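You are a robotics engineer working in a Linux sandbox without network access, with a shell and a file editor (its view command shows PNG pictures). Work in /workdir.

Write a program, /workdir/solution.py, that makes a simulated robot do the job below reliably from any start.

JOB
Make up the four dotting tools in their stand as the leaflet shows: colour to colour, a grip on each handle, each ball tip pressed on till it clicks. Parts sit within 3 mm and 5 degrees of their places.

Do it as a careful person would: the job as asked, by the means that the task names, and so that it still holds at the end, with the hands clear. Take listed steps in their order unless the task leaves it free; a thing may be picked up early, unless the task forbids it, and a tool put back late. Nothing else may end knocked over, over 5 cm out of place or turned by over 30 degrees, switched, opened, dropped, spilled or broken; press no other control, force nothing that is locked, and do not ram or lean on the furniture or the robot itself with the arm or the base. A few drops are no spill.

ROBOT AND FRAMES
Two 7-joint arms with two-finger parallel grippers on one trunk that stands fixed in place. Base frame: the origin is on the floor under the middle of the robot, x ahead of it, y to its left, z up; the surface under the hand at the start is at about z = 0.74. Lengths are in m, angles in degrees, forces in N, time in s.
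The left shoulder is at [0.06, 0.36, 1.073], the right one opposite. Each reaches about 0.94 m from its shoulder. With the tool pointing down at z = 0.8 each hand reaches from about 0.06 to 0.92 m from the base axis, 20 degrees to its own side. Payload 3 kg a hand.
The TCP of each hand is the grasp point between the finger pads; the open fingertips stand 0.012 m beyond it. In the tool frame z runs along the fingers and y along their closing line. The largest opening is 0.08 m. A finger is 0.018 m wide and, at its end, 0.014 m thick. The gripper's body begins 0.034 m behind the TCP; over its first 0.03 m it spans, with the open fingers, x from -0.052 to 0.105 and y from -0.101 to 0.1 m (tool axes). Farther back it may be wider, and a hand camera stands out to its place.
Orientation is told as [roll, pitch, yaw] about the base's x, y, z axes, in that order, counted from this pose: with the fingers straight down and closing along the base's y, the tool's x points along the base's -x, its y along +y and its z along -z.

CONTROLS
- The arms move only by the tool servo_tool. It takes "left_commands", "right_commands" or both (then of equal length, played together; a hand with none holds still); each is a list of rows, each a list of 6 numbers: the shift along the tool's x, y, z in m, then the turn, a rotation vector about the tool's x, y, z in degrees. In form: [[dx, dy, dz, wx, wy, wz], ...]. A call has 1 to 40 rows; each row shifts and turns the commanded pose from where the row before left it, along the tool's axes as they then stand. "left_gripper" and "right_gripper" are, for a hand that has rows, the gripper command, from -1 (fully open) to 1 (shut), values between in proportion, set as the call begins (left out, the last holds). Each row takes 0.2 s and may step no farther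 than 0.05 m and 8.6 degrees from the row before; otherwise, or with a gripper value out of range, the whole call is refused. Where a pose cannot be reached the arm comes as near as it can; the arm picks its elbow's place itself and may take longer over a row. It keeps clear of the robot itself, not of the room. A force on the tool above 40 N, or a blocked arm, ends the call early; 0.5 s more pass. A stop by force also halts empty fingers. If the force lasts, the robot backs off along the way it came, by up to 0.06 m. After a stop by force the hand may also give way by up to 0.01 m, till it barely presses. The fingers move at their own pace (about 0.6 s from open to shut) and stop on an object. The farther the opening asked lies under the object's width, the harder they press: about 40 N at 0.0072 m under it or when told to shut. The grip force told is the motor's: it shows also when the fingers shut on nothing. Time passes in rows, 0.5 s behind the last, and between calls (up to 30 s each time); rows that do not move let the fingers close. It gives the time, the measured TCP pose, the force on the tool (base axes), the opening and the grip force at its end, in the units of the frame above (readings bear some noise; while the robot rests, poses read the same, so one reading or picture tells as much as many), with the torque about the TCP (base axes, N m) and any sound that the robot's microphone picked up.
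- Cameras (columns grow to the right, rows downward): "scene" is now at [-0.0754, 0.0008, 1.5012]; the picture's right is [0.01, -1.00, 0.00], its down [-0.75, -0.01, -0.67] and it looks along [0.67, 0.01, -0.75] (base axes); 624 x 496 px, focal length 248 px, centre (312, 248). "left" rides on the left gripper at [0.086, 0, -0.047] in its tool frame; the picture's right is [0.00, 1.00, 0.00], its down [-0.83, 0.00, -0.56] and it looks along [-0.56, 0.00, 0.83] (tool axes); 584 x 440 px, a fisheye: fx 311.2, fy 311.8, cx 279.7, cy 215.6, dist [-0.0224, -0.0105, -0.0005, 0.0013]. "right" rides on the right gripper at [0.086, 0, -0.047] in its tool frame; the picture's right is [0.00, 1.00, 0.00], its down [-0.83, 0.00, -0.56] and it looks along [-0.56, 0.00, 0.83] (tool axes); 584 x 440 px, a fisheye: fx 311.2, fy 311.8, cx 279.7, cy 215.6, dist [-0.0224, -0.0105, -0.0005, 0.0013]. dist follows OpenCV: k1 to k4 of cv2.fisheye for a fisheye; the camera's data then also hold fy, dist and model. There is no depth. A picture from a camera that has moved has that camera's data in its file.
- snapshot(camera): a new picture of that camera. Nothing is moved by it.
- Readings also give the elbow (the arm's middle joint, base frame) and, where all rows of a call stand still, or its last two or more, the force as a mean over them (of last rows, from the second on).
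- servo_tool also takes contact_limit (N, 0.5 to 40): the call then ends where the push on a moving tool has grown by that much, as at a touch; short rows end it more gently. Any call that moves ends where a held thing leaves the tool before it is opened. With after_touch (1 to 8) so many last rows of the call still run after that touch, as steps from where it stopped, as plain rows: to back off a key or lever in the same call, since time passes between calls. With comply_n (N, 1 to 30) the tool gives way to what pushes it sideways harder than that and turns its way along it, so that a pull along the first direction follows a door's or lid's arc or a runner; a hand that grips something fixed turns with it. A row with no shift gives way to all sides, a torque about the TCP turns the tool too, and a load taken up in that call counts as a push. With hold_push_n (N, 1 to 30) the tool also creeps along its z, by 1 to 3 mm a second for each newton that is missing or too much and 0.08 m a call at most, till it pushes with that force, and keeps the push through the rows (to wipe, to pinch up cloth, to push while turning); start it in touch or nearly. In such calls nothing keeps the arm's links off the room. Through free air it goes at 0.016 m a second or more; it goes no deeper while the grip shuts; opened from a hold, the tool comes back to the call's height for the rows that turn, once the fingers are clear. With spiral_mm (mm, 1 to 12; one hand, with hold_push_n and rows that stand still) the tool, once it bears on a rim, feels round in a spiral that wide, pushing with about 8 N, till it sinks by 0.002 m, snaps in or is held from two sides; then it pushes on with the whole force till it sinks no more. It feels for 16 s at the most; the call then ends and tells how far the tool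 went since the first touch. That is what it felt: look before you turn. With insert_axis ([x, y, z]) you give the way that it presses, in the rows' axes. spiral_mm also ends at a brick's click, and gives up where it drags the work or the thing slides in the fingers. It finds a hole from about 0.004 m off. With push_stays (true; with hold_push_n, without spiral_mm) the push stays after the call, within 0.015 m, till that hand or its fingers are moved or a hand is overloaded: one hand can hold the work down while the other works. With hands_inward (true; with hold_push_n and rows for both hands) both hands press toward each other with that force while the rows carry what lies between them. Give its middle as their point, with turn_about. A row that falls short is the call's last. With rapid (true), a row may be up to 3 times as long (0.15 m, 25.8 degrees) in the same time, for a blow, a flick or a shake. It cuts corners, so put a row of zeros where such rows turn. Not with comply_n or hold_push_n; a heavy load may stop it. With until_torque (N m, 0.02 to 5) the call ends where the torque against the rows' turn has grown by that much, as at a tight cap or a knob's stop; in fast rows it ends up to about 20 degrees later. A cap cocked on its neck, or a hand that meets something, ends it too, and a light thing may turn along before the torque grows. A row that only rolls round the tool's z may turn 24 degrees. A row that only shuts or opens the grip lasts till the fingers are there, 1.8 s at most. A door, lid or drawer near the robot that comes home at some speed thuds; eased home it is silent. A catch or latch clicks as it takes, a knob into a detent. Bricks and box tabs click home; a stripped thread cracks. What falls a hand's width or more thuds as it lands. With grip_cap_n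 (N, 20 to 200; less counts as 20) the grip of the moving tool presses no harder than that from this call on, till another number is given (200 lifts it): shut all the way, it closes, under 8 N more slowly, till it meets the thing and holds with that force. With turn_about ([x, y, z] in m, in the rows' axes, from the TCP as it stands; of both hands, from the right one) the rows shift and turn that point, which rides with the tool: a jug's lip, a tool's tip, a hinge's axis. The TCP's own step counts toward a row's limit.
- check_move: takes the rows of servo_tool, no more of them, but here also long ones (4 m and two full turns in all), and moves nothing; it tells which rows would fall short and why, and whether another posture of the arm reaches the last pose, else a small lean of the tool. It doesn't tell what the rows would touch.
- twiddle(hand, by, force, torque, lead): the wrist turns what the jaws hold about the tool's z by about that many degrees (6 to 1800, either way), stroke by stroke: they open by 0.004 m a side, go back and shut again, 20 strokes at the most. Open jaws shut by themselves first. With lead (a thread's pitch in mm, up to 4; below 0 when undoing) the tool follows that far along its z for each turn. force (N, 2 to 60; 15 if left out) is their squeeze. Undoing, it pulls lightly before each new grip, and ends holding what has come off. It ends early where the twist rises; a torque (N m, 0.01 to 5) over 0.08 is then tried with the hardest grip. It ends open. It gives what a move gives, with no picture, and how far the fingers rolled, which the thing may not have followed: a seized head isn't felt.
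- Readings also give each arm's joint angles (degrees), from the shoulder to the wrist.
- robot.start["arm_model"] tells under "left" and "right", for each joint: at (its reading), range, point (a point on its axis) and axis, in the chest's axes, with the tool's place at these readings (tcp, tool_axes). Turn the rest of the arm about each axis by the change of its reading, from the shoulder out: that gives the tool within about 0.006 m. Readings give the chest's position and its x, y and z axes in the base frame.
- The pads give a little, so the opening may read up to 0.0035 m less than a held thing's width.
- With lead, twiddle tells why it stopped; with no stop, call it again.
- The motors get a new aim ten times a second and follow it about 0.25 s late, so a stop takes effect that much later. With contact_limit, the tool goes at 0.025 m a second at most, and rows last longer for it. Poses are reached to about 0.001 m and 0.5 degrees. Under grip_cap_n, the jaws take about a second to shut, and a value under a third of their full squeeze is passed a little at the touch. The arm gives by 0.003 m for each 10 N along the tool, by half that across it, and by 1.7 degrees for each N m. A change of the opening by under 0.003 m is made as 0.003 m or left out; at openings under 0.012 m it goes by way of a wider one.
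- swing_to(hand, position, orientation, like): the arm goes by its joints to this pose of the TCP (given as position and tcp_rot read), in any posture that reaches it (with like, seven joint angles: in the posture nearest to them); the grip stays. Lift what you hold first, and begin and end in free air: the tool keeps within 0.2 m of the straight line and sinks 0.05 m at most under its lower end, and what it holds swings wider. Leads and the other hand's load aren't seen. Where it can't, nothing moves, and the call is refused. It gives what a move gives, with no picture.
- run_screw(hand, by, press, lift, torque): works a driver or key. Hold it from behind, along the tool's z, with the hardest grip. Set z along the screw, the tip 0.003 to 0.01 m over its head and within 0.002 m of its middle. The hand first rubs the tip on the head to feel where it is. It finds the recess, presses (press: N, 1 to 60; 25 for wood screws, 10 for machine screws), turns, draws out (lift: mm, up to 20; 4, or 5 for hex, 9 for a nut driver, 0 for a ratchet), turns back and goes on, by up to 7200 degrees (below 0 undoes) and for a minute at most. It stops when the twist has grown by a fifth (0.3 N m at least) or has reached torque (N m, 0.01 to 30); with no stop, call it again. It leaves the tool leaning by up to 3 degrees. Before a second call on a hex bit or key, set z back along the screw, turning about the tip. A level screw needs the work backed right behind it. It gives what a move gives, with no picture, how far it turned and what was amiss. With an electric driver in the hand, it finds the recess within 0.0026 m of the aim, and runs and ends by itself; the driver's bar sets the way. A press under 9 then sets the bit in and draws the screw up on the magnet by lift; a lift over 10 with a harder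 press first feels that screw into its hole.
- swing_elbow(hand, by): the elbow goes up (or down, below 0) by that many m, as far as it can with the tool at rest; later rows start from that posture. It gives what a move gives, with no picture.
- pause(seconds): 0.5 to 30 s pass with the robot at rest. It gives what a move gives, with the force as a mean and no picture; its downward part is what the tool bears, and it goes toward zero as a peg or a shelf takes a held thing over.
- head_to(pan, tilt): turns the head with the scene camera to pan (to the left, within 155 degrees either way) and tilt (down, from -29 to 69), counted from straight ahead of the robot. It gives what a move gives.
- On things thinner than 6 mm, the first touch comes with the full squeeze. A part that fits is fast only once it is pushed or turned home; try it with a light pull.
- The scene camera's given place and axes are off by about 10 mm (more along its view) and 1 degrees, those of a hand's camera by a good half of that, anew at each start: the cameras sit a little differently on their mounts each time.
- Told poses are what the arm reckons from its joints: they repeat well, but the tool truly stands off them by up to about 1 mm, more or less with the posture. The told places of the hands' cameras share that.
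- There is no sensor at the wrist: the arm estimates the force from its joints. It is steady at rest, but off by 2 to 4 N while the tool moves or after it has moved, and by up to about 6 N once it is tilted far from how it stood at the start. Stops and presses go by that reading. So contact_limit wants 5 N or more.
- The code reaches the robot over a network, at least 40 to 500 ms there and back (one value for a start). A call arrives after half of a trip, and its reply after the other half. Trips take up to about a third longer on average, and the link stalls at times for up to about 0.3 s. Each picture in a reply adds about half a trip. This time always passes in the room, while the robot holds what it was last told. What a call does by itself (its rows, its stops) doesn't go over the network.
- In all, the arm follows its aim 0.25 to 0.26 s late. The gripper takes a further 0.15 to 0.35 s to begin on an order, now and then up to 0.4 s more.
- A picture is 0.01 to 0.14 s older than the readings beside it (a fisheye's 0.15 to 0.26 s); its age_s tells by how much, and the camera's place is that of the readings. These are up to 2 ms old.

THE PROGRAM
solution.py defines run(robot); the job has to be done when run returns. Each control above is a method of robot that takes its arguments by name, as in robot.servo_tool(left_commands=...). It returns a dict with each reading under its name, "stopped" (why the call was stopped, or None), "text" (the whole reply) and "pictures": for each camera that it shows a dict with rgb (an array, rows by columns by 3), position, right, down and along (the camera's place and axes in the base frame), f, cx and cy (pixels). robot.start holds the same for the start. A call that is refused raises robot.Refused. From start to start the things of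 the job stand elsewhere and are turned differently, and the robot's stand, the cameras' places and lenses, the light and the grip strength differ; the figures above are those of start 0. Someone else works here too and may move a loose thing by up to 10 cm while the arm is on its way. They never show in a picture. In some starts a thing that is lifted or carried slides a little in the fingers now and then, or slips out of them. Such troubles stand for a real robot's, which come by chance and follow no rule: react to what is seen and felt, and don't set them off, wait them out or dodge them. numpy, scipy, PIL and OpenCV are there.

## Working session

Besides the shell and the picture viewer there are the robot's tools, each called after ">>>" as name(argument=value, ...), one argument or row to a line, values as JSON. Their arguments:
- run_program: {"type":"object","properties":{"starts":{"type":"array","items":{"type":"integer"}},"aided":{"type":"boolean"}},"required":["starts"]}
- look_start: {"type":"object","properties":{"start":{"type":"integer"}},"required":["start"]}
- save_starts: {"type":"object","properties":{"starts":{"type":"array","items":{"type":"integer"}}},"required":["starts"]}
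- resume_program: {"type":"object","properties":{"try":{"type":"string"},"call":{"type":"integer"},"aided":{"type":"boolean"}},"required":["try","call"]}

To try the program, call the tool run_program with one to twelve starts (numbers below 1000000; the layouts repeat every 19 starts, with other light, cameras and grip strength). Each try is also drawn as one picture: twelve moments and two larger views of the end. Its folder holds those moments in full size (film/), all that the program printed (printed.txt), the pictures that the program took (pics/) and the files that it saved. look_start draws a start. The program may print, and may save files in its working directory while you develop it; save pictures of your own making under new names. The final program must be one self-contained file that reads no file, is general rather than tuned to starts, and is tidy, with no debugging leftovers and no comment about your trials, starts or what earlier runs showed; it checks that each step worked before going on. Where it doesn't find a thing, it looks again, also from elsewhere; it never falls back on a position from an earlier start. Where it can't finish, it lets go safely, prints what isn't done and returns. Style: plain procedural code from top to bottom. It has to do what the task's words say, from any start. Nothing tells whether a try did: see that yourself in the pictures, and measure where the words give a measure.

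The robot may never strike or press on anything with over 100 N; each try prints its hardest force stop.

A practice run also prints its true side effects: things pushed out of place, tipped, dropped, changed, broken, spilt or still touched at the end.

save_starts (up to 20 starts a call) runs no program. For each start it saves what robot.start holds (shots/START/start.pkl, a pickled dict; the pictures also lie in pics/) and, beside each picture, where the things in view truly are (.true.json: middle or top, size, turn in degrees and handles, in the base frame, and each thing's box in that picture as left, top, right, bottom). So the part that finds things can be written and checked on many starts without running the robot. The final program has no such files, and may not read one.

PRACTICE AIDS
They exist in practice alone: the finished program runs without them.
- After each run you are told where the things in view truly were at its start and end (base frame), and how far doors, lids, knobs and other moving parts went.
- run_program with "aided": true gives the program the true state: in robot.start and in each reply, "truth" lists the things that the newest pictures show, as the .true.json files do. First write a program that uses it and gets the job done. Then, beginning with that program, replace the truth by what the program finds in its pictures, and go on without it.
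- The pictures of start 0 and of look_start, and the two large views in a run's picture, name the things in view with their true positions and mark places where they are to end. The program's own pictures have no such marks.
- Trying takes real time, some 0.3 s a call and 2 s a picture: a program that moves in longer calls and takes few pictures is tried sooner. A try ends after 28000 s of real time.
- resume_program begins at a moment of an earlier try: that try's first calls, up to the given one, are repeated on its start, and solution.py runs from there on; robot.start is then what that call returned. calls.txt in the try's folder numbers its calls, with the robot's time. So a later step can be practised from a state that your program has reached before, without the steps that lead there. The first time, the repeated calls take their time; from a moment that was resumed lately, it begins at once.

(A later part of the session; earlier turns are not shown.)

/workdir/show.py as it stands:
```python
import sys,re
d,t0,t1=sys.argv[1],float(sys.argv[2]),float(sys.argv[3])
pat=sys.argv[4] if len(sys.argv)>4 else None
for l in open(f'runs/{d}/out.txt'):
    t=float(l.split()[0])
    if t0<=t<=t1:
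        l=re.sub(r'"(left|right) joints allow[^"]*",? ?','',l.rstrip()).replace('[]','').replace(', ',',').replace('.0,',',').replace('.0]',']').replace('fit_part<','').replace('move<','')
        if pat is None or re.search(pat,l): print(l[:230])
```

>>> run_program(
  starts=[0,3,4,5,8,9,10,11,13,14,16,17],
  aided=true,
)

```text
start 0: the program ran to its end; ended at 1366 s after 856 calls; force stops 3, the hardest at 40 N; side effects: tools grip2 on the floor; picture: runs/020_start0/film.png
truly, at the start (base frame, m): tool stand middle [0.604, 0.046, 0.759], turned -28.0 degrees; red tool handle middle [0.648, 0.373, 0.758], turned 96.0 degrees; grey finger grip middle [0.56, -0.218, 0.76], turned -105.0 degrees; yellow tool handle middle [0.663, 0.224, 0.758], turned 96.0 degrees; grey finger grip middle [0.547, -0.267, 0.76], turned -105.0 degrees; green tool handle middle [0.658, 0.273, 0.758], turned 96.0 degrees; grey finger grip middle [0.534, -0.315, 0.76], turned -105.0 degrees; blue tool handle middle [0.653, 0.323, 0.758], turned 96.0 degrees; grey finger grip middle [0.52, -0.363, 0.76], turned -105.0 degrees; red ball tip middle [0.601, -0.333, 0.763], turned 75.0 degrees; yellow ball tip middle [0.614, -0.285, 0.764], turned 75.0 degrees; green ball tip middle [0.627, -0.237, 0.766], turned 75.0 degrees; blue ball tip middle [0.588, -0.382, 0.768], turned 75.0 degrees; tip tray middle [0.574, -0.3, 0.745], turned -105.0 degrees; handle tray middle [0.66, 0.298, 0.749], turned -84.0 degrees; leaflet middle [0.891, -0.004, 0.873], turned -96.0 degrees
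truly, at the end (base frame, m): tool stand middle [0.604, 0.046, 0.759], turned -28.0 degrees; red tool handle middle [0.526, 0.093, 0.8], turned 27.0 degrees; grey finger grip middle [0.633, 0.037, 0.827], turned -94.0 degrees; yellow tool handle middle [0.58, 0.065, 0.8], turned 5.0 degrees; grey finger grip middle [0.686, 0.009, 0.827], turned -99.0 degrees; green tool handle middle [0.633, 0.037, 0.8], turned 28.0 degrees; blue tool handle middle [0.686, 0.009, 0.8], turned 23.0 degrees; grey finger grip middle [0.58, 0.065, 0.827], turned -76.0 degrees; red ball tip middle [0.601, -0.333, 0.763], turned 75.0 degrees; yellow ball tip middle [0.614, -0.285, 0.764], turned 75.0 degrees; green ball tip middle [0.633, 0.037, 0.863], turned 64.0 degrees; blue ball tip middle [0.686, 0.009, 0.865], turned 57.0 degrees; tip tray middle [0.574, -0.3, 0.745], turned -105.0 degrees; yellow fabric paint middle [0.56, 0.5, 0.779], turned -60.0 degrees; pink fabric paint middle [0.56, 0.565, 0.779], turned -75.0 degrees; handle tray middle [0.66, 0.298, 0.749], turned -84.0 degrees
178 yellow handle: DROP
413 green grip: DROP
593 red grip: the left hand was stopped: stopped in row 4 (left hand): the force on the tool passed its limit at 40 N (the readings are from after the stop); the commanded po
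695 red grip: the grip is no longer where it was seen
820 red grip: the left hand was stopped: stopped in row 3 (left hand): the force on the tool passed its limit at 40 N (the readings are from after the stop); the commanded po
911 red grip: no grip was found that a hand can take
1024 red grip: no grip was found that a hand can take
1061 blue tip: DROP
1226 green tip: DROP
1366 CAPPED ('tip', 'yellow')

start 3: the program ran to its end; ended at 235 s after 117 calls; force stops 0; side effects: tools blue is still touched; picture: runs/020_start3/film.png
truly, at the start (base frame, m): tool stand middle [0.868, 0.019, 0.759], turned 94.0 degrees; red tool handle middle [0.701, 0.323, 0.758], turned 93.0 degrees; grey finger grip middle [0.739, -0.199, 0.76], turned -74.0 degrees; yellow tool handle middle [0.709, 0.173, 0.758], turned 93.0 degrees; grey finger grip middle [0.752, -0.247, 0.76], turned -74.0 degrees; green tool handle middle [0.706, 0.223, 0.758], turned 93.0 degrees; grey finger grip middle [0.766, -0.295, 0.76], turned -74.0 degrees; blue tool handle middle [0.703, 0.273, 0.758], turned 93.0 degrees; grey finger grip middle [0.779, -0.344, 0.76], turned -74.0 degrees; red ball tip middle [0.833, -0.277, 0.763], turned 106.0 degrees; yellow ball tip middle [0.82, -0.229, 0.764], turned 106.0 degrees; green ball tip middle [0.807, -0.18, 0.766], turned 106.0 degrees; blue ball tip middle [0.847, -0.325, 0.768], turned 106.0 degrees; tip tray middle [0.793, -0.262, 0.745], turned -74.0 degrees; handle tray middle [0.709, 0.248, 0.749], turned -87.0 degrees
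truly, at the end (base frame, m): tool stand middle [0.868, 0.019, 0.759], turned 94.0 degrees; red tool handle middle [0.701, 0.326, 0.758], turned 93.0 degrees; grey finger grip middle [0.739, -0.199, 0.76], turned -74.0 degrees; yellow tool handle middle [0.708, 0.175, 0.758], turned 93.0 degrees; grey finger grip middle [0.752, -0.247, 0.76], turned -74.0 degrees; green tool handle middle [0.706, 0.226, 0.758], turned 93.0 degrees; grey finger grip middle [0.766, -0.295, 0.76], turned -74.0 degrees; blue tool handle middle [0.519, 0.388, 0.997], turned 95.0 degrees; grey finger grip middle [0.779, -0.344, 0.76], turned -74.0 degrees; red ball tip middle [0.833, -0.277, 0.763], turned 106.0 degrees; yellow ball tip middle [0.82, -0.229, 0.764], turned 106.0 degrees; green ball tip middle [0.807, -0.18, 0.766], turned 106.0 degrees; blue ball tip middle [0.847, -0.325, 0.768], turned 106.0 degrees; yellow fabric paint middle [0.71, 0.5, 0.779], turned -60.0 degrees; fabric paint caddy middle [0.625, 0.57, 0.753], turned -90.0 degrees; pink fabric paint middle [0.71, 0.565, 0.779], turned -75.0 degrees
81 blue handle: DROP
130 blue handle: the left hand did not get there
153 blue handle: the left hand did not get there
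176 blue handle: the left hand did not get there
200 blue handle: the left hand did not get there
222 Stopped: the left hand did not get there
234 Not done: red handle, red grip, red tip, yellow handle, yellow grip, yellow tip, green handle, green grip, green tip, blue handle, blue grip, blue tip

start 4: the program ran to its end; ended at 1356 s after 739 calls; force stops 0; side effects: none; picture: runs/020_start4/film.png
truly, at the start (base frame, m): tool stand middle [0.763, -0.136, 0.759], turned 98.0 degrees; red tool handle middle [0.716, 0.252, 0.758], turned 76.0 degrees; grey finger grip middle [0.554, -0.24, 0.76], turned -98.0 degrees; yellow tool handle middle [0.681, 0.106, 0.758], turned 76.0 degrees; grey finger grip middle [0.547, -0.29, 0.76], turned -98.0 degrees; green tool handle middle [0.693, 0.155, 0.758], turned 76.0 degrees; grey finger grip middle [0.541, -0.339, 0.76], turned -98.0 degrees; blue tool handle middle [0.705, 0.203, 0.758], turned 76.0 degrees; grey finger grip middle [0.534, -0.389, 0.76], turned -98.0 degrees; red ball tip middle [0.61, -0.349, 0.763], turned 82.0 degrees; yellow ball tip middle [0.617, -0.299, 0.764], turned 82.0 degrees; green ball tip middle [0.624, -0.25, 0.766], turned 82.0 degrees; blue ball tip middle [0.603, -0.398, 0.768], turned 82.0 degrees; handle tray middle [0.703, 0.177, 0.749], turned -104.0 degrees; tip tray middle [0.579, -0.319, 0.745], turned -98.0 degrees; leaflet middle [0.945, -0.017, 0.873], turned -90.0 degrees
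truly, at the end (base frame, m): tool stand middle [0.763, -0.136, 0.759], turned 98.0 degrees; red tool handle middle [0.815, -0.114, 0.747], turned 179.0 degrees; grey finger grip middle [0.753, -0.107, 0.827], turned 60.0 degrees; yellow tool handle middle [0.761, -0.167, 0.8], turned 20.0 degrees; grey finger grip middle [0.745, -0.047, 0.827], turned -14.0 degrees; green tool handle middle [0.753, -0.107, 0.8], turned 33.0 degrees; grey finger grip middle [0.582, -0.142, 0.749], turned 36.0 degrees; blue tool handle middle [0.745, -0.048, 0.8], turned 17.0 degrees; grey finger grip middle [0.762, -0.167, 0.827], turned -49.0 degrees; red ball tip middle [0.61, -0.349, 0.763], turned 82.0 degrees; yellow ball tip middle [0.617, -0.3, 0.764], turned 82.0 degrees; green ball tip middle [0.753, -0.107, 0.863], turned 0.0 degrees; blue ball tip middle [0.745, -0.048, 0.865], turned 142.0 degrees; yellow fabric paint middle [0.56, 0.45, 0.779], turned -60.0 degrees; pink fabric paint middle [0.56, 0.515, 0.779], turned -75.0 degrees; tip tray middle [0.579, -0.319, 0.745], turned -98.0 degrees
338 red handle: DROP
435 red handle: no handle was found that a hand can take
532 red handle: no handle was found that a hand can take
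630 red handle: no handle was found that a hand can take
727 red handle: no handle was found that a hand can take
755 blue grip: the grip is no longer where it was seen
844 green grip: DROP
1013 yellow grip: DROP
1156 green tip: the hand met something beside the tip
1250 green tip: the left hand was stopped: stopped in row 4 (left hand): the held thing left the tool; the commanded pose is now the measured one
1355 CAPPED ('tip', 'yellow')

start 5: the program ran to its end; ended at 1064 s after 715 calls; force stops 0; side effects: none; picture: runs/020_start5/film.png
truly, at the start (base frame, m): tool stand middle [0.701, 0.055, 0.759], turned -19.0 degrees; red tool handle middle [0.713, 0.355, 0.758], turned 103.0 degrees; grey finger grip middle [0.595, -0.162, 0.76], turned -79.0 degrees; yellow tool handle middle [0.746, 0.209, 0.758], turned 103.0 degrees; grey finger grip middle [0.605, -0.211, 0.76], turned -79.0 degrees; green tool handle middle [0.735, 0.257, 0.758], turned 103.0 degrees; grey finger grip middle [0.614, -0.26, 0.76], turned -79.0 degrees; blue tool handle middle [0.724, 0.306, 0.758], turned 103.0 degrees; grey finger grip middle [0.624, -0.309, 0.76], turned -79.0 degrees; red ball tip middle [0.683, -0.246, 0.763], turned 101.0 degrees; yellow ball tip middle [0.673, -0.197, 0.764], turned 101.0 degrees; green ball tip middle [0.663, -0.148, 0.766], turned 101.0 degrees; blue ball tip middle [0.693, -0.295, 0.768], turned 101.0 degrees; tip tray middle [0.644, -0.229, 0.745], turned -79.0 degrees; handle tray middle [0.734, 0.282, 0.749], turned -77.0 degrees
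truly, at the end (base frame, m): tool stand middle [0.701, 0.055, 0.759], turned -19.0 degrees; red tool handle middle [0.618, 0.089, 0.8], turned 26.0 degrees; grey finger grip middle [0.732, 0.051, 0.827], turned -62.0 degrees; yellow tool handle middle [0.675, 0.07, 0.8], turned 27.0 degrees; grey finger grip middle [0.536, -0.295, 0.755], turned -1.0 degrees; green tool handle middle [0.732, 0.051, 0.8], turned 164.0 degrees; grey finger grip middle [0.618, 0.089, 0.827], turned -67.0 degrees; blue tool handle middle [0.73, 0.126, 0.766], turned -162.0 degrees; grey finger grip middle [0.675, 0.07, 0.827], turned -49.0 degrees; red ball tip middle [0.618, 0.089, 0.86], turned -94.0 degrees; yellow ball tip middle [0.675, 0.07, 0.861], turned 87.0 degrees; green ball tip middle [0.731, 0.051, 0.863], turned -133.0 degrees; blue ball tip middle [0.693, -0.295, 0.768], turned 101.0 degrees; yellow fabric paint middle [0.61, 0.5, 0.779], turned -60.0 degrees; pink fabric paint middle [0.61, 0.565, 0.779], turned -75.0 degrees; fabric paint caddy middle [0.525, 0.57, 0.753], turned -90.0 degrees
88 blue handle: the right hand did not get there
142 blue handle: the handle is no longer where it was seen
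224 blue handle: the handle is no longer where it was seen
307 blue handle: the handle is no longer where it was seen
389 blue handle: the handle is no longer where it was seen
600 green grip: the grip is no longer where it was seen
638 green grip: DROP
758 red grip: DROP
917 red tip: DROP
1064 Not done: blue handle, blue grip, blue tip

start 8: the program ran to its end; ended at 1356 s after 832 calls; force stops 0; side effects: none; picture: runs/020_start8/film.png
truly, at the start (base frame, m): tool stand middle [0.626, -0.015, 0.759], turned 48.0 degrees; red tool handle middle [0.534, 0.335, 0.758], turned 105.0 degrees; grey finger grip middle [0.471, -0.223, 0.76], turned -79.0 degrees; yellow tool handle middle [0.574, 0.191, 0.758], turned 105.0 degrees; grey finger grip middle [0.48, -0.272, 0.76], turned -79.0 degrees; green tool handle middle [0.56, 0.239, 0.758], turned 105.0 degrees; grey finger grip middle [0.489, -0.321, 0.76], turned -79.0 degrees; blue tool handle middle [0.547, 0.287, 0.758], turned 105.0 degrees; grey finger grip middle [0.499, -0.37, 0.76], turned -79.0 degrees; red ball tip middle [0.558, -0.308, 0.763], turned 101.0 degrees; yellow ball tip middle [0.549, -0.259, 0.764], turned 101.0 degrees; green ball tip middle [0.539, -0.21, 0.766], turned 101.0 degrees; blue ball tip middle [0.567, -0.357, 0.768], turned 101.0 degrees; handle tray middle [0.558, 0.264, 0.749], turned -75.0 degrees; tip tray middle [0.519, -0.29, 0.745], turned -79.0 degrees; leaflet middle [0.893, -0.05, 0.873], turned -87.0 degrees
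truly, at the end (base frame, m): tool stand middle [0.626, -0.015, 0.759], turned 48.0 degrees; red tool handle middle [0.561, -0.077, 0.8], turned 40.0 degrees; grey finger grip middle [0.601, -0.033, 0.827], turned -67.0 degrees; yellow tool handle middle [0.601, -0.033, 0.8], turned 31.0 degrees; grey finger grip middle [0.682, 0.056, 0.827], turned 116.0 degrees; green tool handle middle [0.641, 0.012, 0.8], turned 37.0 degrees; grey finger grip middle [0.641, 0.012, 0.827], turned -19.0 degrees; blue tool handle middle [0.682, 0.056, 0.8], turned 127.0 degrees; grey finger grip middle [0.561, -0.077, 0.827], turned -50.0 degrees; red ball tip middle [0.558, -0.308, 0.763], turned 101.0 degrees; yellow ball tip middle [0.466, 0.089, 0.747], turned -166.0 degrees; green ball tip middle [0.593, 0.009, 0.781], turned 10.0 degrees; blue ball tip middle [0.682, 0.056, 0.865], turned 34.0 degrees; tip tray middle [0.519, -0.289, 0.745], turned -79.0 degrees; handle tray middle [0.558, 0.266, 0.749], turned -75.0 degrees; leaflet middle [0.893, -0.05, 0.873], turned -87.0 degrees
90 blue handle: DROP
263 yellow handle: DROP
416 blue grip: DROP
626 blue tip: DROP
761 green tip: DROP
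868 green tip: no tip was found that a hand can take
992 green tip: no tip was found that a hand can take
1094 green tip: no tip was found that a hand can take
1194 green tip: no tip was found that a hand can take
1238 yellow tip: DROP
1327 yellow tip: the tip is no longer where it was seen
1356 CAPPED ('tip', 'yellow')

start 9: the program ran to its end; ended at 1371 s after 744 calls; force stops 1, the hardest at 40 N; side effects: none; picture: runs/020_start9/film.png
truly, at the start (base frame, m): tool stand middle [0.725, 0.05, 0.759], turned 176.0 degrees; red tool handle middle [0.645, 0.358, 0.758], turned 121.0 degrees; grey finger grip middle [0.632, -0.18, 0.76], turned -112.0 degrees; yellow tool handle middle [0.723, 0.23, 0.758], turned 121.0 degrees; grey finger grip middle [0.613, -0.226, 0.76], turned -112.0 degrees; green tool handle middle [0.697, 0.273, 0.758], turned 121.0 degrees; grey finger grip middle [0.594, -0.273, 0.76], turned -112.0 degrees; blue tool handle middle [0.671, 0.315, 0.758], turned 121.0 degrees; grey finger grip middle [0.575, -0.319, 0.76], turned -112.0 degrees; red ball tip middle [0.659, -0.299, 0.763], turned 68.0 degrees; yellow ball tip middle [0.678, -0.253, 0.764], turned 68.0 degrees; green ball tip middle [0.697, -0.207, 0.766], turned 68.0 degrees; blue ball tip middle [0.64, -0.346, 0.768], turned 68.0 degrees; tip tray middle [0.636, -0.263, 0.745], turned -112.0 degrees; handle tray middle [0.688, 0.296, 0.749], turned -59.0 degrees
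truly, at the end (base frame, m): tool stand middle [0.725, 0.05, 0.759], turned 176.0 degrees; red tool handle middle [0.696, 0.258, 0.752], turned 124.0 degrees; grey finger grip middle [0.695, 0.047, 0.827], turned -100.0 degrees; yellow tool handle middle [0.755, 0.042, 0.8], turned 78.0 degrees; grey finger grip middle [0.461, -0.2, 0.749], turned -127.0 degrees; green tool handle middle [0.695, 0.047, 0.8], turned 7.0 degrees; grey finger grip middle [0.755, 0.043, 0.827], turned 25.0 degrees; blue tool handle middle [0.635, 0.051, 0.8], turned -60.0 degrees; grey finger grip middle [0.496, -0.123, 0.749], turned 143.0 degrees; red ball tip middle [0.659, -0.299, 0.763], turned 68.0 degrees; yellow ball tip middle [0.678, -0.253, 0.764], turned 68.0 degrees; green ball tip middle [0.697, -0.207, 0.766], turned 68.0 degrees; blue ball tip middle [0.64, -0.346, 0.768], turned 68.0 degrees; tip tray middle [0.636, -0.263, 0.745], turned -112.0 degrees; leaflet middle [0.972, 0.009, 0.873], turned -90.0 degrees; handle tray middle [0.678, 0.305, 0.749], turned -59.0 degrees
83 red handle: DROP
184 red handle: no handle was found that a hand can take
280 red handle: no handle was found that a hand can take
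378 red handle: no handle was found that a hand can take
472 red handle: no handle was found that a hand can take
504 yellow handle: the fingers missed the handle
593 yellow handle: DROP
735 green handle: the fingers missed the handle
776 green handle: the fingers missed the handle
900 green handle: DROP
1093 blue handle: DROP
1261 green grip: DROP
1346 blue grip: DROP
1370 CAPPED ('grip', 'blue')

start 10: the program ran to its end; ended at 1193 s after 706 calls; force stops 0; side effects: none; picture: runs/020_start10/film.png
truly, at the start (base frame, m): tool stand middle [0.684, -0.007, 0.759], turned -20.0 degrees; red tool handle middle [0.626, 0.327, 0.758], turned 113.0 degrees; grey finger grip middle [0.561, -0.246, 0.76], turned -90.0 degrees; yellow tool handle middle [0.686, 0.189, 0.758], turned 113.0 degrees; grey finger grip middle [0.561, -0.296, 0.76], turned -90.0 degrees; green tool handle middle [0.666, 0.235, 0.758], turned 113.0 degrees; grey finger grip middle [0.561, -0.346, 0.76], turned -90.0 degrees; blue tool handle middle [0.646, 0.281, 0.758], turned 113.0 degrees; grey finger grip middle [0.561, -0.396, 0.76], turned -90.0 degrees; red ball tip middle [0.631, -0.345, 0.763], turned 90.0 degrees; yellow ball tip middle [0.631, -0.295, 0.764], turned 90.0 degrees; green ball tip middle [0.631, -0.245, 0.766], turned 90.0 degrees; blue ball tip middle [0.631, -0.395, 0.768], turned 90.0 degrees; tip tray middle [0.596, -0.32, 0.745], turned -90.0 degrees
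truly, at the end (base frame, m): tool stand middle [0.684, -0.007, 0.759], turned -20.0 degrees; red tool handle middle [0.601, 0.029, 0.8], turned 27.0 degrees; grey finger grip middle [0.658, 0.009, 0.827], turned -72.0 degrees; yellow tool handle middle [0.658, 0.009, 0.8], turned 19.0 degrees; grey finger grip middle [0.771, -0.032, 0.827], turned -86.0 degrees; green tool handle middle [0.729, 0.059, 0.764], turned -171.0 degrees; grey finger grip middle [0.601, 0.029, 0.827], turned -11.0 degrees; blue tool handle middle [0.771, -0.032, 0.8], turned 15.0 degrees; grey finger grip middle [0.562, -0.397, 0.76], turned -90.0 degrees; red ball tip middle [0.601, 0.029, 0.86], turned 22.0 degrees; yellow ball tip middle [0.658, 0.009, 0.861], turned 78.0 degrees; green ball tip middle [0.632, -0.247, 0.766], turned 90.0 degrees; blue ball tip middle [0.771, -0.032, 0.865], turned -136.0 degrees; yellow fabric paint middle [0.56, 0.45, 0.779], turned -60.0 degrees; pink fabric paint middle [0.56, 0.515, 0.779], turned -75.0 degrees; tip tray middle [0.597, -0.322, 0.745], turned -90.0 degrees
166 green handle: DROP
203 green handle: the handle is no longer where it was seen
301 green handle: the handle is no longer where it was seen
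399 green handle: the handle is no longer where it was seen
497 green handle: the handle is no longer where it was seen
669 blue grip: DROP
838 blue tip: DROP
872 blue tip: the fingers missed the tip
1102 red tip: DROP
1193 Not done: green handle, green grip, green tip

start 11: the program ran to its end; ended at 1355 s after 837 calls; force stops 0; side effects: none; picture: runs/020_start11/film.png
truly, at the start (base frame, m): tool stand middle [0.731, -0.027, 0.759], turned 57.0 degrees; red tool handle middle [0.645, 0.369, 0.758], turned 123.0 degrees; grey finger grip middle [0.629, -0.228, 0.76], turned -113.0 degrees; yellow tool handle middle [0.726, 0.242, 0.758], turned 123.0 degrees; grey finger grip middle [0.61, -0.274, 0.76], turned -113.0 degrees; green tool handle middle [0.699, 0.284, 0.758], turned 123.0 degrees; grey finger grip middle [0.59, -0.32, 0.76], turned -113.0 degrees; blue tool handle middle [0.672, 0.326, 0.758], turned 123.0 degrees; grey finger grip middle [0.571, -0.367, 0.76], turned -113.0 degrees; red ball tip middle [0.655, -0.347, 0.763], turned 67.0 degrees; yellow ball tip middle [0.674, -0.301, 0.764], turned 67.0 degrees; green ball tip middle [0.693, -0.255, 0.766], turned 67.0 degrees; blue ball tip middle [0.636, -0.393, 0.768], turned 67.0 degrees; tip tray middle [0.632, -0.311, 0.745], turned -113.0 degrees; handle tray middle [0.69, 0.307, 0.749], turned -57.0 degrees
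truly, at the end (base frame, m): tool stand middle [0.731, -0.027, 0.759], turned 57.0 degrees; red tool handle middle [0.677, -0.099, 0.8], turned 22.0 degrees; grey finger grip middle [0.71, -0.049, 0.827], turned -67.0 degrees; yellow tool handle middle [0.71, -0.049, 0.8], turned -70.0 degrees; grey finger grip middle [0.776, 0.052, 0.827], turned 20.0 degrees; green tool handle middle [0.743, 0.002, 0.8], turned 26.0 degrees; grey finger grip middle [0.743, 0.001, 0.827], turned -143.0 degrees; blue tool handle middle [0.776, 0.052, 0.8], turned 179.0 degrees; grey finger grip middle [0.632, -0.073, 0.755], turned -38.0 degrees; red ball tip middle [0.655, -0.347, 0.763], turned 67.0 degrees; yellow ball tip middle [0.674, -0.301, 0.764], turned 67.0 degrees; green ball tip middle [0.693, -0.255, 0.766], turned 67.0 degrees; blue ball tip middle [0.72, -0.035, 0.785], turned 28.0 degrees; handle tray middle [0.686, 0.313, 0.749], turned -58.0 degrees; yellow fabric paint middle [0.61, 0.5, 0.779], turned -60.0 degrees; tip tray middle [0.632, -0.311, 0.745], turned -113.0 degrees
216 yellow handle: DROP
363 blue grip: the right hand did not get there
418 green grip: DROP
470 green grip: the hand met something beside the grip
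559 yellow grip: DROP
606 yellow grip: the hand met something beside the grip
777 red grip: no grip was found that a hand can take
849 red grip: no grip was found that a hand can take
917 red grip: no grip was found that a hand can take
984 red grip: no grip was found that a hand can take
1051 red grip: no grip was found that a hand can take
1124 blue tip: no tip was found that a hand can take
1250 blue tip: DROP
1355 CAPPED ('tip', 'blue')

start 13: the program ran to its end; ended at 1137 s after 749 calls; force stops 0; side effects: none; picture: runs/020_start13/film.png
truly, at the start (base frame, m): tool stand middle [0.787, -0.025, 0.759], turned 105.0 degrees; red tool handle middle [0.579, 0.322, 0.758], turned 112.0 degrees; grey finger grip middle [0.633, -0.225, 0.76], turned -103.0 degrees; yellow tool handle middle [0.635, 0.183, 0.758], turned 112.0 degrees; grey finger grip middle [0.622, -0.274, 0.76], turned -103.0 degrees; green tool handle middle [0.616, 0.229, 0.758], turned 112.0 degrees; grey finger grip middle [0.611, -0.323, 0.76], turned -103.0 degrees; blue tool handle middle [0.598, 0.275, 0.758], turned 112.0 degrees; grey finger grip middle [0.6, -0.372, 0.76], turned -103.0 degrees; red ball tip middle [0.68, -0.338, 0.763], turned 77.0 degrees; yellow ball tip middle [0.691, -0.289, 0.764], turned 77.0 degrees; green ball tip middle [0.701, -0.241, 0.766], turned 77.0 degrees; blue ball tip middle [0.669, -0.387, 0.768], turned 77.0 degrees; handle tray middle [0.611, 0.254, 0.749], turned -68.0 degrees; tip tray middle [0.651, -0.306, 0.745], turned -103.0 degrees; leaflet middle [0.989, 0.048, 0.873], turned -87.0 degrees
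truly, at the end (base frame, m): tool stand middle [0.787, -0.025, 0.759], turned 105.0 degrees; red tool handle middle [0.804, -0.113, 0.8], turned 59.0 degrees; grey finger grip middle [0.639, -0.224, 0.76], turned -104.0 degrees; yellow tool handle middle [0.789, -0.055, 0.8], turned 150.0 degrees; grey finger grip middle [0.636, -0.228, 0.783], turned -138.0 degrees; green tool handle middle [0.774, 0.003, 0.8], turned -178.0 degrees; grey finger grip middle [0.789, -0.055, 0.827], turned 3.0 degrees; blue tool handle middle [0.758, 0.061, 0.8], turned 178.0 degrees; grey finger grip middle [0.804, -0.113, 0.827], turned -66.0 degrees; red ball tip middle [0.803, -0.113, 0.86], turned -150.0 degrees; yellow ball tip middle [0.788, -0.055, 0.863], turned -8.0 degrees; green ball tip middle [0.702, -0.24, 0.766], turned 77.0 degrees; blue ball tip middle [0.669, -0.387, 0.768], turned 77.0 degrees; yellow fabric paint middle [0.61, 0.5, 0.779], turned -60.0 degrees; pink fabric paint middle [0.61, 0.565, 0.779], turned -75.0 degrees; tip tray middle [0.651, -0.306, 0.745], turned -103.0 degrees
272 red handle: DROP
407 blue grip: DROP
438 blue grip: the fingers missed the grip
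459 blue grip: the right hand was stopped: stopped in row 3 (right hand): the held thing left the tool; the commanded pose is now the measured one
481 blue grip: the hand met something beside the grip
507 blue grip: the hand met something beside the grip
531 green grip: the hand met something beside the grip
555 green grip: the hand met something beside the grip
583 green grip: the hand met something beside the grip
613 green grip: the hand met something beside the grip
642 green grip: the hand met something beside the grip
668 yellow grip: the hand met something beside the grip
694 yellow grip: the grip is not between the fingers
768 red grip: DROP
894 yellow tip: DROP
1007 yellow tip: the tip is not between the fingers
1137 Not done: green grip, green tip, blue grip, blue tip

start 14: the program ran to its end; ended at 1353 s after 872 calls; force stops 0; side effects: tools grip1 on the floor; picture: runs/020_start14/film.png
truly, at the start (base frame, m): tool stand middle [0.716, 0.002, 0.759], turned 166.0 degrees; red tool handle middle [0.725, 0.372, 0.758], turned 106.0 degrees; grey finger grip middle [0.61, -0.172, 0.76], turned -78.0 degrees; yellow tool handle middle [0.767, 0.229, 0.758], turned 107.0 degrees; grey finger grip middle [0.62, -0.221, 0.76], turned -78.0 degrees; green tool handle middle [0.753, 0.276, 0.758], turned 106.0 degrees; grey finger grip middle [0.631, -0.27, 0.76], turned -78.0 degrees; blue tool handle middle [0.739, 0.324, 0.758], turned 106.0 degrees; grey finger grip middle [0.641, -0.319, 0.76], turned -78.0 degrees; red ball tip middle [0.699, -0.255, 0.763], turned 102.0 degrees; yellow ball tip middle [0.688, -0.206, 0.764], turned 102.0 degrees; green ball tip middle [0.678, -0.157, 0.766], turned 102.0 degrees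; blue ball tip middle [0.71, -0.304, 0.768], turned 102.0 degrees; tip tray middle [0.66, -0.238, 0.745], turned -78.0 degrees; handle tray middle [0.75, 0.301, 0.749], turned -74.0 degrees; yellow fabric paint middle [0.61, 0.5, 0.779], turned -60.0 degrees
truly, at the end (base frame, m): tool stand middle [0.716, 0.002, 0.759], turned 166.0 degrees; red tool handle middle [0.802, -0.025, 0.8], turned 165.0 degrees; grey finger grip middle [0.686, 0.003, 0.827], turned -65.0 degrees; yellow tool handle middle [0.744, -0.01, 0.8], turned 19.0 degrees; grey finger grip middle [0.274, 0.199, 0.009], turned -9.0 degrees; green tool handle middle [0.686, 0.004, 0.8], turned 23.0 degrees; grey finger grip middle [0.802, -0.026, 0.827], turned 3.0 degrees; blue tool handle middle [0.628, 0.018, 0.8], turned 30.0 degrees; grey finger grip middle [0.744, -0.011, 0.827], turned -53.0 degrees; red ball tip middle [0.802, -0.025, 0.86], turned -162.0 degrees; yellow ball tip middle [0.744, -0.011, 0.861], turned 78.0 degrees; green ball tip middle [0.681, -0.047, 0.761], turned 98.0 degrees; blue ball tip middle [0.71, -0.304, 0.768], turned 102.0 degrees; yellow fabric paint middle [0.61, 0.5, 0.779], turned -60.0 degrees; pink fabric paint middle [0.61, 0.565, 0.779], turned -75.0 degrees; handle tray middle [0.75, 0.301, 0.749], turned -74.0 degrees
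150 The left arm cannot be parked: it found no way there; nothing moved
318 red grip: DROP
389 red grip: the grip is no longer where it was seen
615 green grip: DROP
712 blue grip: DROP
810 blue grip: no grip was found that a hand can take
921 blue grip: the grip is no longer where it was seen
1023 blue grip: the grip is no longer where it was seen
1122 blue grip: the grip is no longer where it was seen
1157 red tip: the right hand did not get there
1258 green tip: DROP
1353 CAPPED ('tip', 'green')

start 16: the program ran to its end; ended at 1380 s after 851 calls; force stops 1, the hardest at 40 N; side effects: none; picture: runs/020_start16/film.png
truly, at the start (base frame, m): tool stand middle [0.749, -0.039, 0.759], turned 175.0 degrees; red tool handle middle [0.735, 0.32, 0.758], turned 83.0 degrees; grey finger grip middle [0.728, -0.268, 0.76], turned -101.0 degrees; yellow tool handle middle [0.716, 0.171, 0.758], turned 83.0 degrees; grey finger grip middle [0.718, -0.317, 0.76], turned -101.0 degrees; green tool handle middle [0.722, 0.221, 0.758], turned 83.0 degrees; grey finger grip middle [0.709, -0.366, 0.76], turned -101.0 degrees; blue tool handle middle [0.728, 0.27, 0.758], turned 83.0 degrees; grey finger grip middle [0.699, -0.415, 0.76], turned -101.0 degrees; red ball tip middle [0.777, -0.379, 0.763], turned 79.0 degrees; yellow ball tip middle [0.787, -0.33, 0.764], turned 79.0 degrees; green ball tip middle [0.796, -0.281, 0.766], turned 79.0 degrees; blue ball tip middle [0.768, -0.428, 0.768], turned 79.0 degrees; tip tray middle [0.748, -0.348, 0.745], turned -101.0 degrees; handle tray middle [0.73, 0.244, 0.749], turned -97.0 degrees
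truly, at the end (base frame, m): tool stand middle [0.749, -0.039, 0.759], turned 175.0 degrees; red tool handle middle [0.838, -0.052, 0.8], turned 171.0 degrees; grey finger grip middle [0.778, -0.047, 0.827], turned -165.0 degrees; yellow tool handle middle [0.779, -0.047, 0.8], turned 45.0 degrees; green tool handle middle [0.718, -0.042, 0.8], turned 15.0 degrees; grey finger grip middle [0.718, -0.042, 0.827], turned -16.0 degrees; blue tool handle middle [0.659, -0.037, 0.8], turned 21.0 degrees; grey finger grip middle [0.659, -0.037, 0.827], turned -102.0 degrees; yellow ball tip middle [0.847, -0.079, 0.785], turned 111.0 degrees; green ball tip middle [0.719, -0.042, 0.863], turned -53.0 degrees; blue ball tip middle [0.647, 0.028, 0.763], turned 79.0 degrees; yellow fabric paint middle [0.66, 0.45, 0.779], turned -60.0 degrees; fabric paint caddy middle [0.575, 0.52, 0.753], turned -90.0 degrees; pink fabric paint middle [0.66, 0.515, 0.779], turned -75.0 degrees; handle tray middle [0.73, 0.248, 0.749], turned -97.0 degrees; orange fabric paint middle [0.66, 0.58, 0.779], turned -90.0 degrees
76 red handle: DROP
105 red handle: the handle is not between the fingers
137 red handle: the fingers missed the handle
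475 red grip: DROP
628 yellow grip: the right hand did not get there
724 blue grip: DROP
829 yellow tip: the right hand did not get there
930 yellow tip: no tip was found that a hand can take
1018 yellow tip: no tip was found that a hand can take
1105 yellow tip: no tip was found that a hand can take
1208 yellow tip: the tip is no longer where it was seen
1248 green tip: DROP
1357 blue tip: DROP
1380 CAPPED ('tip', 'blue')

start 17: the program ran to its end; ended at 1316 s after 808 calls; force stops 0; side effects: none; picture: runs/020_start17/film.png
truly, at the start (base frame, m): tool stand middle [0.744, 0.016, 0.759], turned 44.0 degrees; red tool handle middle [0.667, 0.381, 0.758], turned 96.0 degrees; grey finger grip middle [0.707, -0.223, 0.76], turned -103.0 degrees; yellow tool handle middle [0.682, 0.232, 0.758], turned 96.0 degrees; grey finger grip middle [0.695, -0.272, 0.76], turned -103.0 degrees; green tool handle middle [0.677, 0.282, 0.758], turned 96.0 degrees; grey finger grip middle [0.684, -0.32, 0.76], turned -103.0 degrees; blue tool handle middle [0.672, 0.331, 0.758], turned 96.0 degrees; grey finger grip middle [0.673, -0.369, 0.76], turned -103.0 degrees; red ball tip middle [0.752, -0.336, 0.763], turned 77.0 degrees; yellow ball tip middle [0.764, -0.288, 0.764], turned 77.0 degrees; green ball tip middle [0.775, -0.239, 0.766], turned 77.0 degrees; blue ball tip middle [0.741, -0.385, 0.768], turned 77.0 degrees; tip tray middle [0.724, -0.304, 0.745], turned -103.0 degrees; handle tray middle [0.679, 0.306, 0.749], turned -84.0 degrees
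truly, at the end (base frame, m): tool stand middle [0.744, 0.016, 0.759], turned 44.0 degrees; red tool handle middle [0.676, -0.043, 0.8], turned 55.0 degrees; grey finger grip middle [0.761, 0.042, 0.827], turned 77.0 degrees; yellow tool handle middle [0.643, 0.037, 0.764], turned -145.0 degrees; grey finger grip middle [0.804, 0.084, 0.827], turned 179.0 degrees; green tool handle middle [0.762, 0.041, 0.8], turned 172.0 degrees; grey finger grip middle [0.887, 0.018, 0.749], turned -146.0 degrees; blue tool handle middle [0.804, 0.084, 0.8], turned 58.0 degrees; grey finger grip middle [0.676, -0.043, 0.827], turned -67.0 degrees; red ball tip middle [0.677, -0.043, 0.861], turned 113.0 degrees; yellow ball tip middle [0.764, -0.289, 0.764], turned 77.0 degrees; green ball tip middle [0.761, 0.041, 0.863], turned -132.0 degrees; blue ball tip middle [0.804, 0.084, 0.865], turned 88.0 degrees; yellow fabric paint middle [0.66, 0.5, 0.779], turned -60.0 degrees; fabric paint caddy middle [0.575, 0.57, 0.753], turned -90.0 degrees; handle tray middle [0.679, 0.303, 0.749], turned -84.0 degrees
71 blue handle: DROP
179 green handle: DROP
212 green handle: the fingers missed the handle
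367 yellow handle: DROP
405 yellow handle: the handle is not between the fingers
508 yellow handle: the handle is no longer where it was seen
611 yellow handle: the handle is no longer where it was seen
718 yellow handle: the handle is no longer where it was seen
757 red handle: DROP
910 green grip: the right hand did not get there
1113 green tip: the right hand did not get there
1178 red tip: DROP
1316 Not done: yellow handle, yellow grip, yellow tip
```

```bash
cd /workdir; for r in 5:88 11:363 14:1157 16:628 16:829 17:910 17:1113 3:130; do IFS=: read a b <<< $r; echo "== $a"; python3 show.py 020_start$a $((b-9)) $((b+1)) 'servo|swing|PRINT' | cut -c1-300 | grep -B3 PRINT | tail -4; done
```

```text
== 5
  85.1   servo r [605.2,-36.2,960.4] [48,14,14.9] j[-2,30,25,103,42,64,-12] F[-0.2,0.8,1] w8.5 _drop<seat<bring 
  87.2   servo r [735.3,10.6,959.5] [49.8,24.8,14.7] j[10,74,23,26,30,96,16] F[0.4,2.4,0.6] w8.5 _drop<seat<bring 
  88.5   servo r [735.3,10.7,959.8] [49.8,24.7,14.7] j[10,74,23,27,30,96,16] F[0.3,2.7,0.7] w30.5 _drop<seat<bring ['right hand out of reach,approached as far as the arm can: row 1 (row 1: the arm is stretched; short by 0.032 m an
  88.5 PRINT blue handle: the right hand did not get there
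== 11
 358.6   servo r [609,-272.3,811.9] [0.1,20.1,65.9] j[8,31,4,115,-24,49,-35] F[2.2,-0.5,0.6] w16.8 shift<take<take 
 360.3   servo r [609,-273.2,929.4] [0.1,20.1,65.9] j[8,18,6,115,-20,62,-40] F[0.9,-1.4,-0.7] w16.8 _drop<seat<bring 
 362.9   servo r [734.3,-27.3,930.5] [-4.2,20.9,66.2] j[29,70,6,27,-21,98,-35] F[2.1,-0.8,0.1] w16.8 _drop<seat<bring ['right hand out of reach,approached as far as the arm can: row 9 (row 9: the arm is stretched; short by 0.013 m
 362.9 PRINT blue grip: the right hand did not get there
== 14
1153.5   servo r [699.7,-256,811.8] [0.2,19.9,72] j[14,43,-1,94,-20,56,-46] F[2.1,-0.7,1] w13.2 shift<take<take 
1155.3   servo r [698.9,-256.1,929.5] [0.2,19.9,72] j[13,32,0,94,-18,67,-49] F[2,-0.7,0.3] w13.2 _drop<seat<bring 
1157.0   servo r [753,-135,929.7] [5.4,25.2,72] j[23,69,-1,28,-15,104,-49] F[0.5,-0.9,0.7] w13.2 _drop<seat<bring ['right hand out of reach,approached as far as the arm can: row 4 (row 4: the arm is stretched; short by 0.005 m and
1157.0 PRINT red tip: the right hand did not get there
== 16
 623.2   servo r [586.4,158.7,810.4] [0,0.1,42.3] j[30,55,20,76,-21,53,13] F[-0.2,-1.1,-1.1] w16.8 shift<take<take 
 625.0   servo r [586.5,159.6,929.5] [0.1,0.1,42.3] j[29,45,23,75,-18,63,11] F[1.5,0.3,-0.5] w16.8 _drop<seat<bring 
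 627.6   servo r [759,-28.4,930.2] [-3,9.1,41.9] j[23,71,15,24,-19,93,-13] F[-0.7,-1.3,-0.4] w16.8 _drop<seat<bring ['right hand out of reach,approached as far as the arm can: row 9 (row 9: the arm is stretched; short by 0.025 m a
 627.6 PRINT yellow grip: the right hand did not get there
== 16
 825.5   servo r [786.3,-329.1,929.5] [0.1,0.2,30] j[-1,40,5,80,-4,60,-26] F[-0.8,-0.6,-1.6] w13.3 _drop<seat<bring 
 827.8   servo r [778.4,-105.6,930] [6.2,10,29.9] j[16,71,8,24,-3,96,-10] F[1.3,-1,-1.9] w13.3 _drop<seat<bring ['right hand out of reach,approached as far as the arm can: row 7 (row 7: the arm is stretched; short by 0.016 m and 1
 829.1   servo r [777.3,-102.4,929.9] [6.2,10,29.9] j[16,70,8,26,-3,95,-9] F[0.6,-0.9,-1.1] w30.1 _drop<seat<bring ['right hand out of reach,approached as far as the arm can: row 1 (row 1: the arm is stretched; short by 0.026 m an
 829.1 PRINT yellow tip: the right hand did not get there
== 17
 906.9   servo r [683,-321.4,930.3] [0,20,71.8] j[11,27,-3,102,-19,62,-54] F[1.1,0.1,-0.7] w16.6 _drop<seat<bring 
 909.0   servo r [727.8,-116.6,930.6] [0.3,30.1,71.7] j[26,56,-1,52,-20,94,-43] F[1.3,0.7,-0.8] w16.6 _drop<seat<bring 
 910.4   servo r [733.3,-86.9,930.8] [0.5,29.8,71.9] j[31,69,-9,29,-13,104,-46] F[-1,2.1,-1.6] w29.6 _drop<seat<bring ['right hand out of reach,approached as far as the arm can: row 2 (row 2: the arm is stretched; short by 0.025 m
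 910.4 PRINT green grip: the right hand did not get there
== 17
1109.1   servo r [775.5,-240.9,809.9] [-0.1,10,42.2] j[14,56,-5,70,-1,63,-31] F[-0.5,2.2,-0.2] w13.1 shift<take<take 
1110.9   servo r [775.9,-240.8,929.6] [-0.1,10,42.2] j[14,46,-5,68,-2,74,-31] F[-0.5,1.2,0.3] w13.1 _drop<seat<bring 
1112.8   servo r [768.9,-129.7,929.8] [2.7,15.3,41.8] j[20,72,-3,21,-1,102,-23] F[-0.9,1.2,-0.3] w13.1 _drop<seat<bring ['right hand out of reach,approached as far as the arm can: row 4 (row 4: the arm is stretched; short by 0.01 
1112.8 PRINT green tip: the right hand did not get there
== 3
 123.0   servo l [687.8,-12,980.2] [-0.3,14.9,-0.3] j[34,51,-10,52,14,90,25] F[-0.3,-2.1,0.5] w11.8 travel<lookouts<lookouts 
 130.1   servo l [855.7,235.8,931.4] [0,0.4,-175.7] j[6,73,11,23,-11,85,-165] F[1.7,0.9,-1] w11.8 travel<set_down<bring ['left hand out of reach,approached as far as the arm can: row 23 (row 23: the arm is stretched; short by 0.00
 130.1 PRINT blue handle: the left hand did not get there
```

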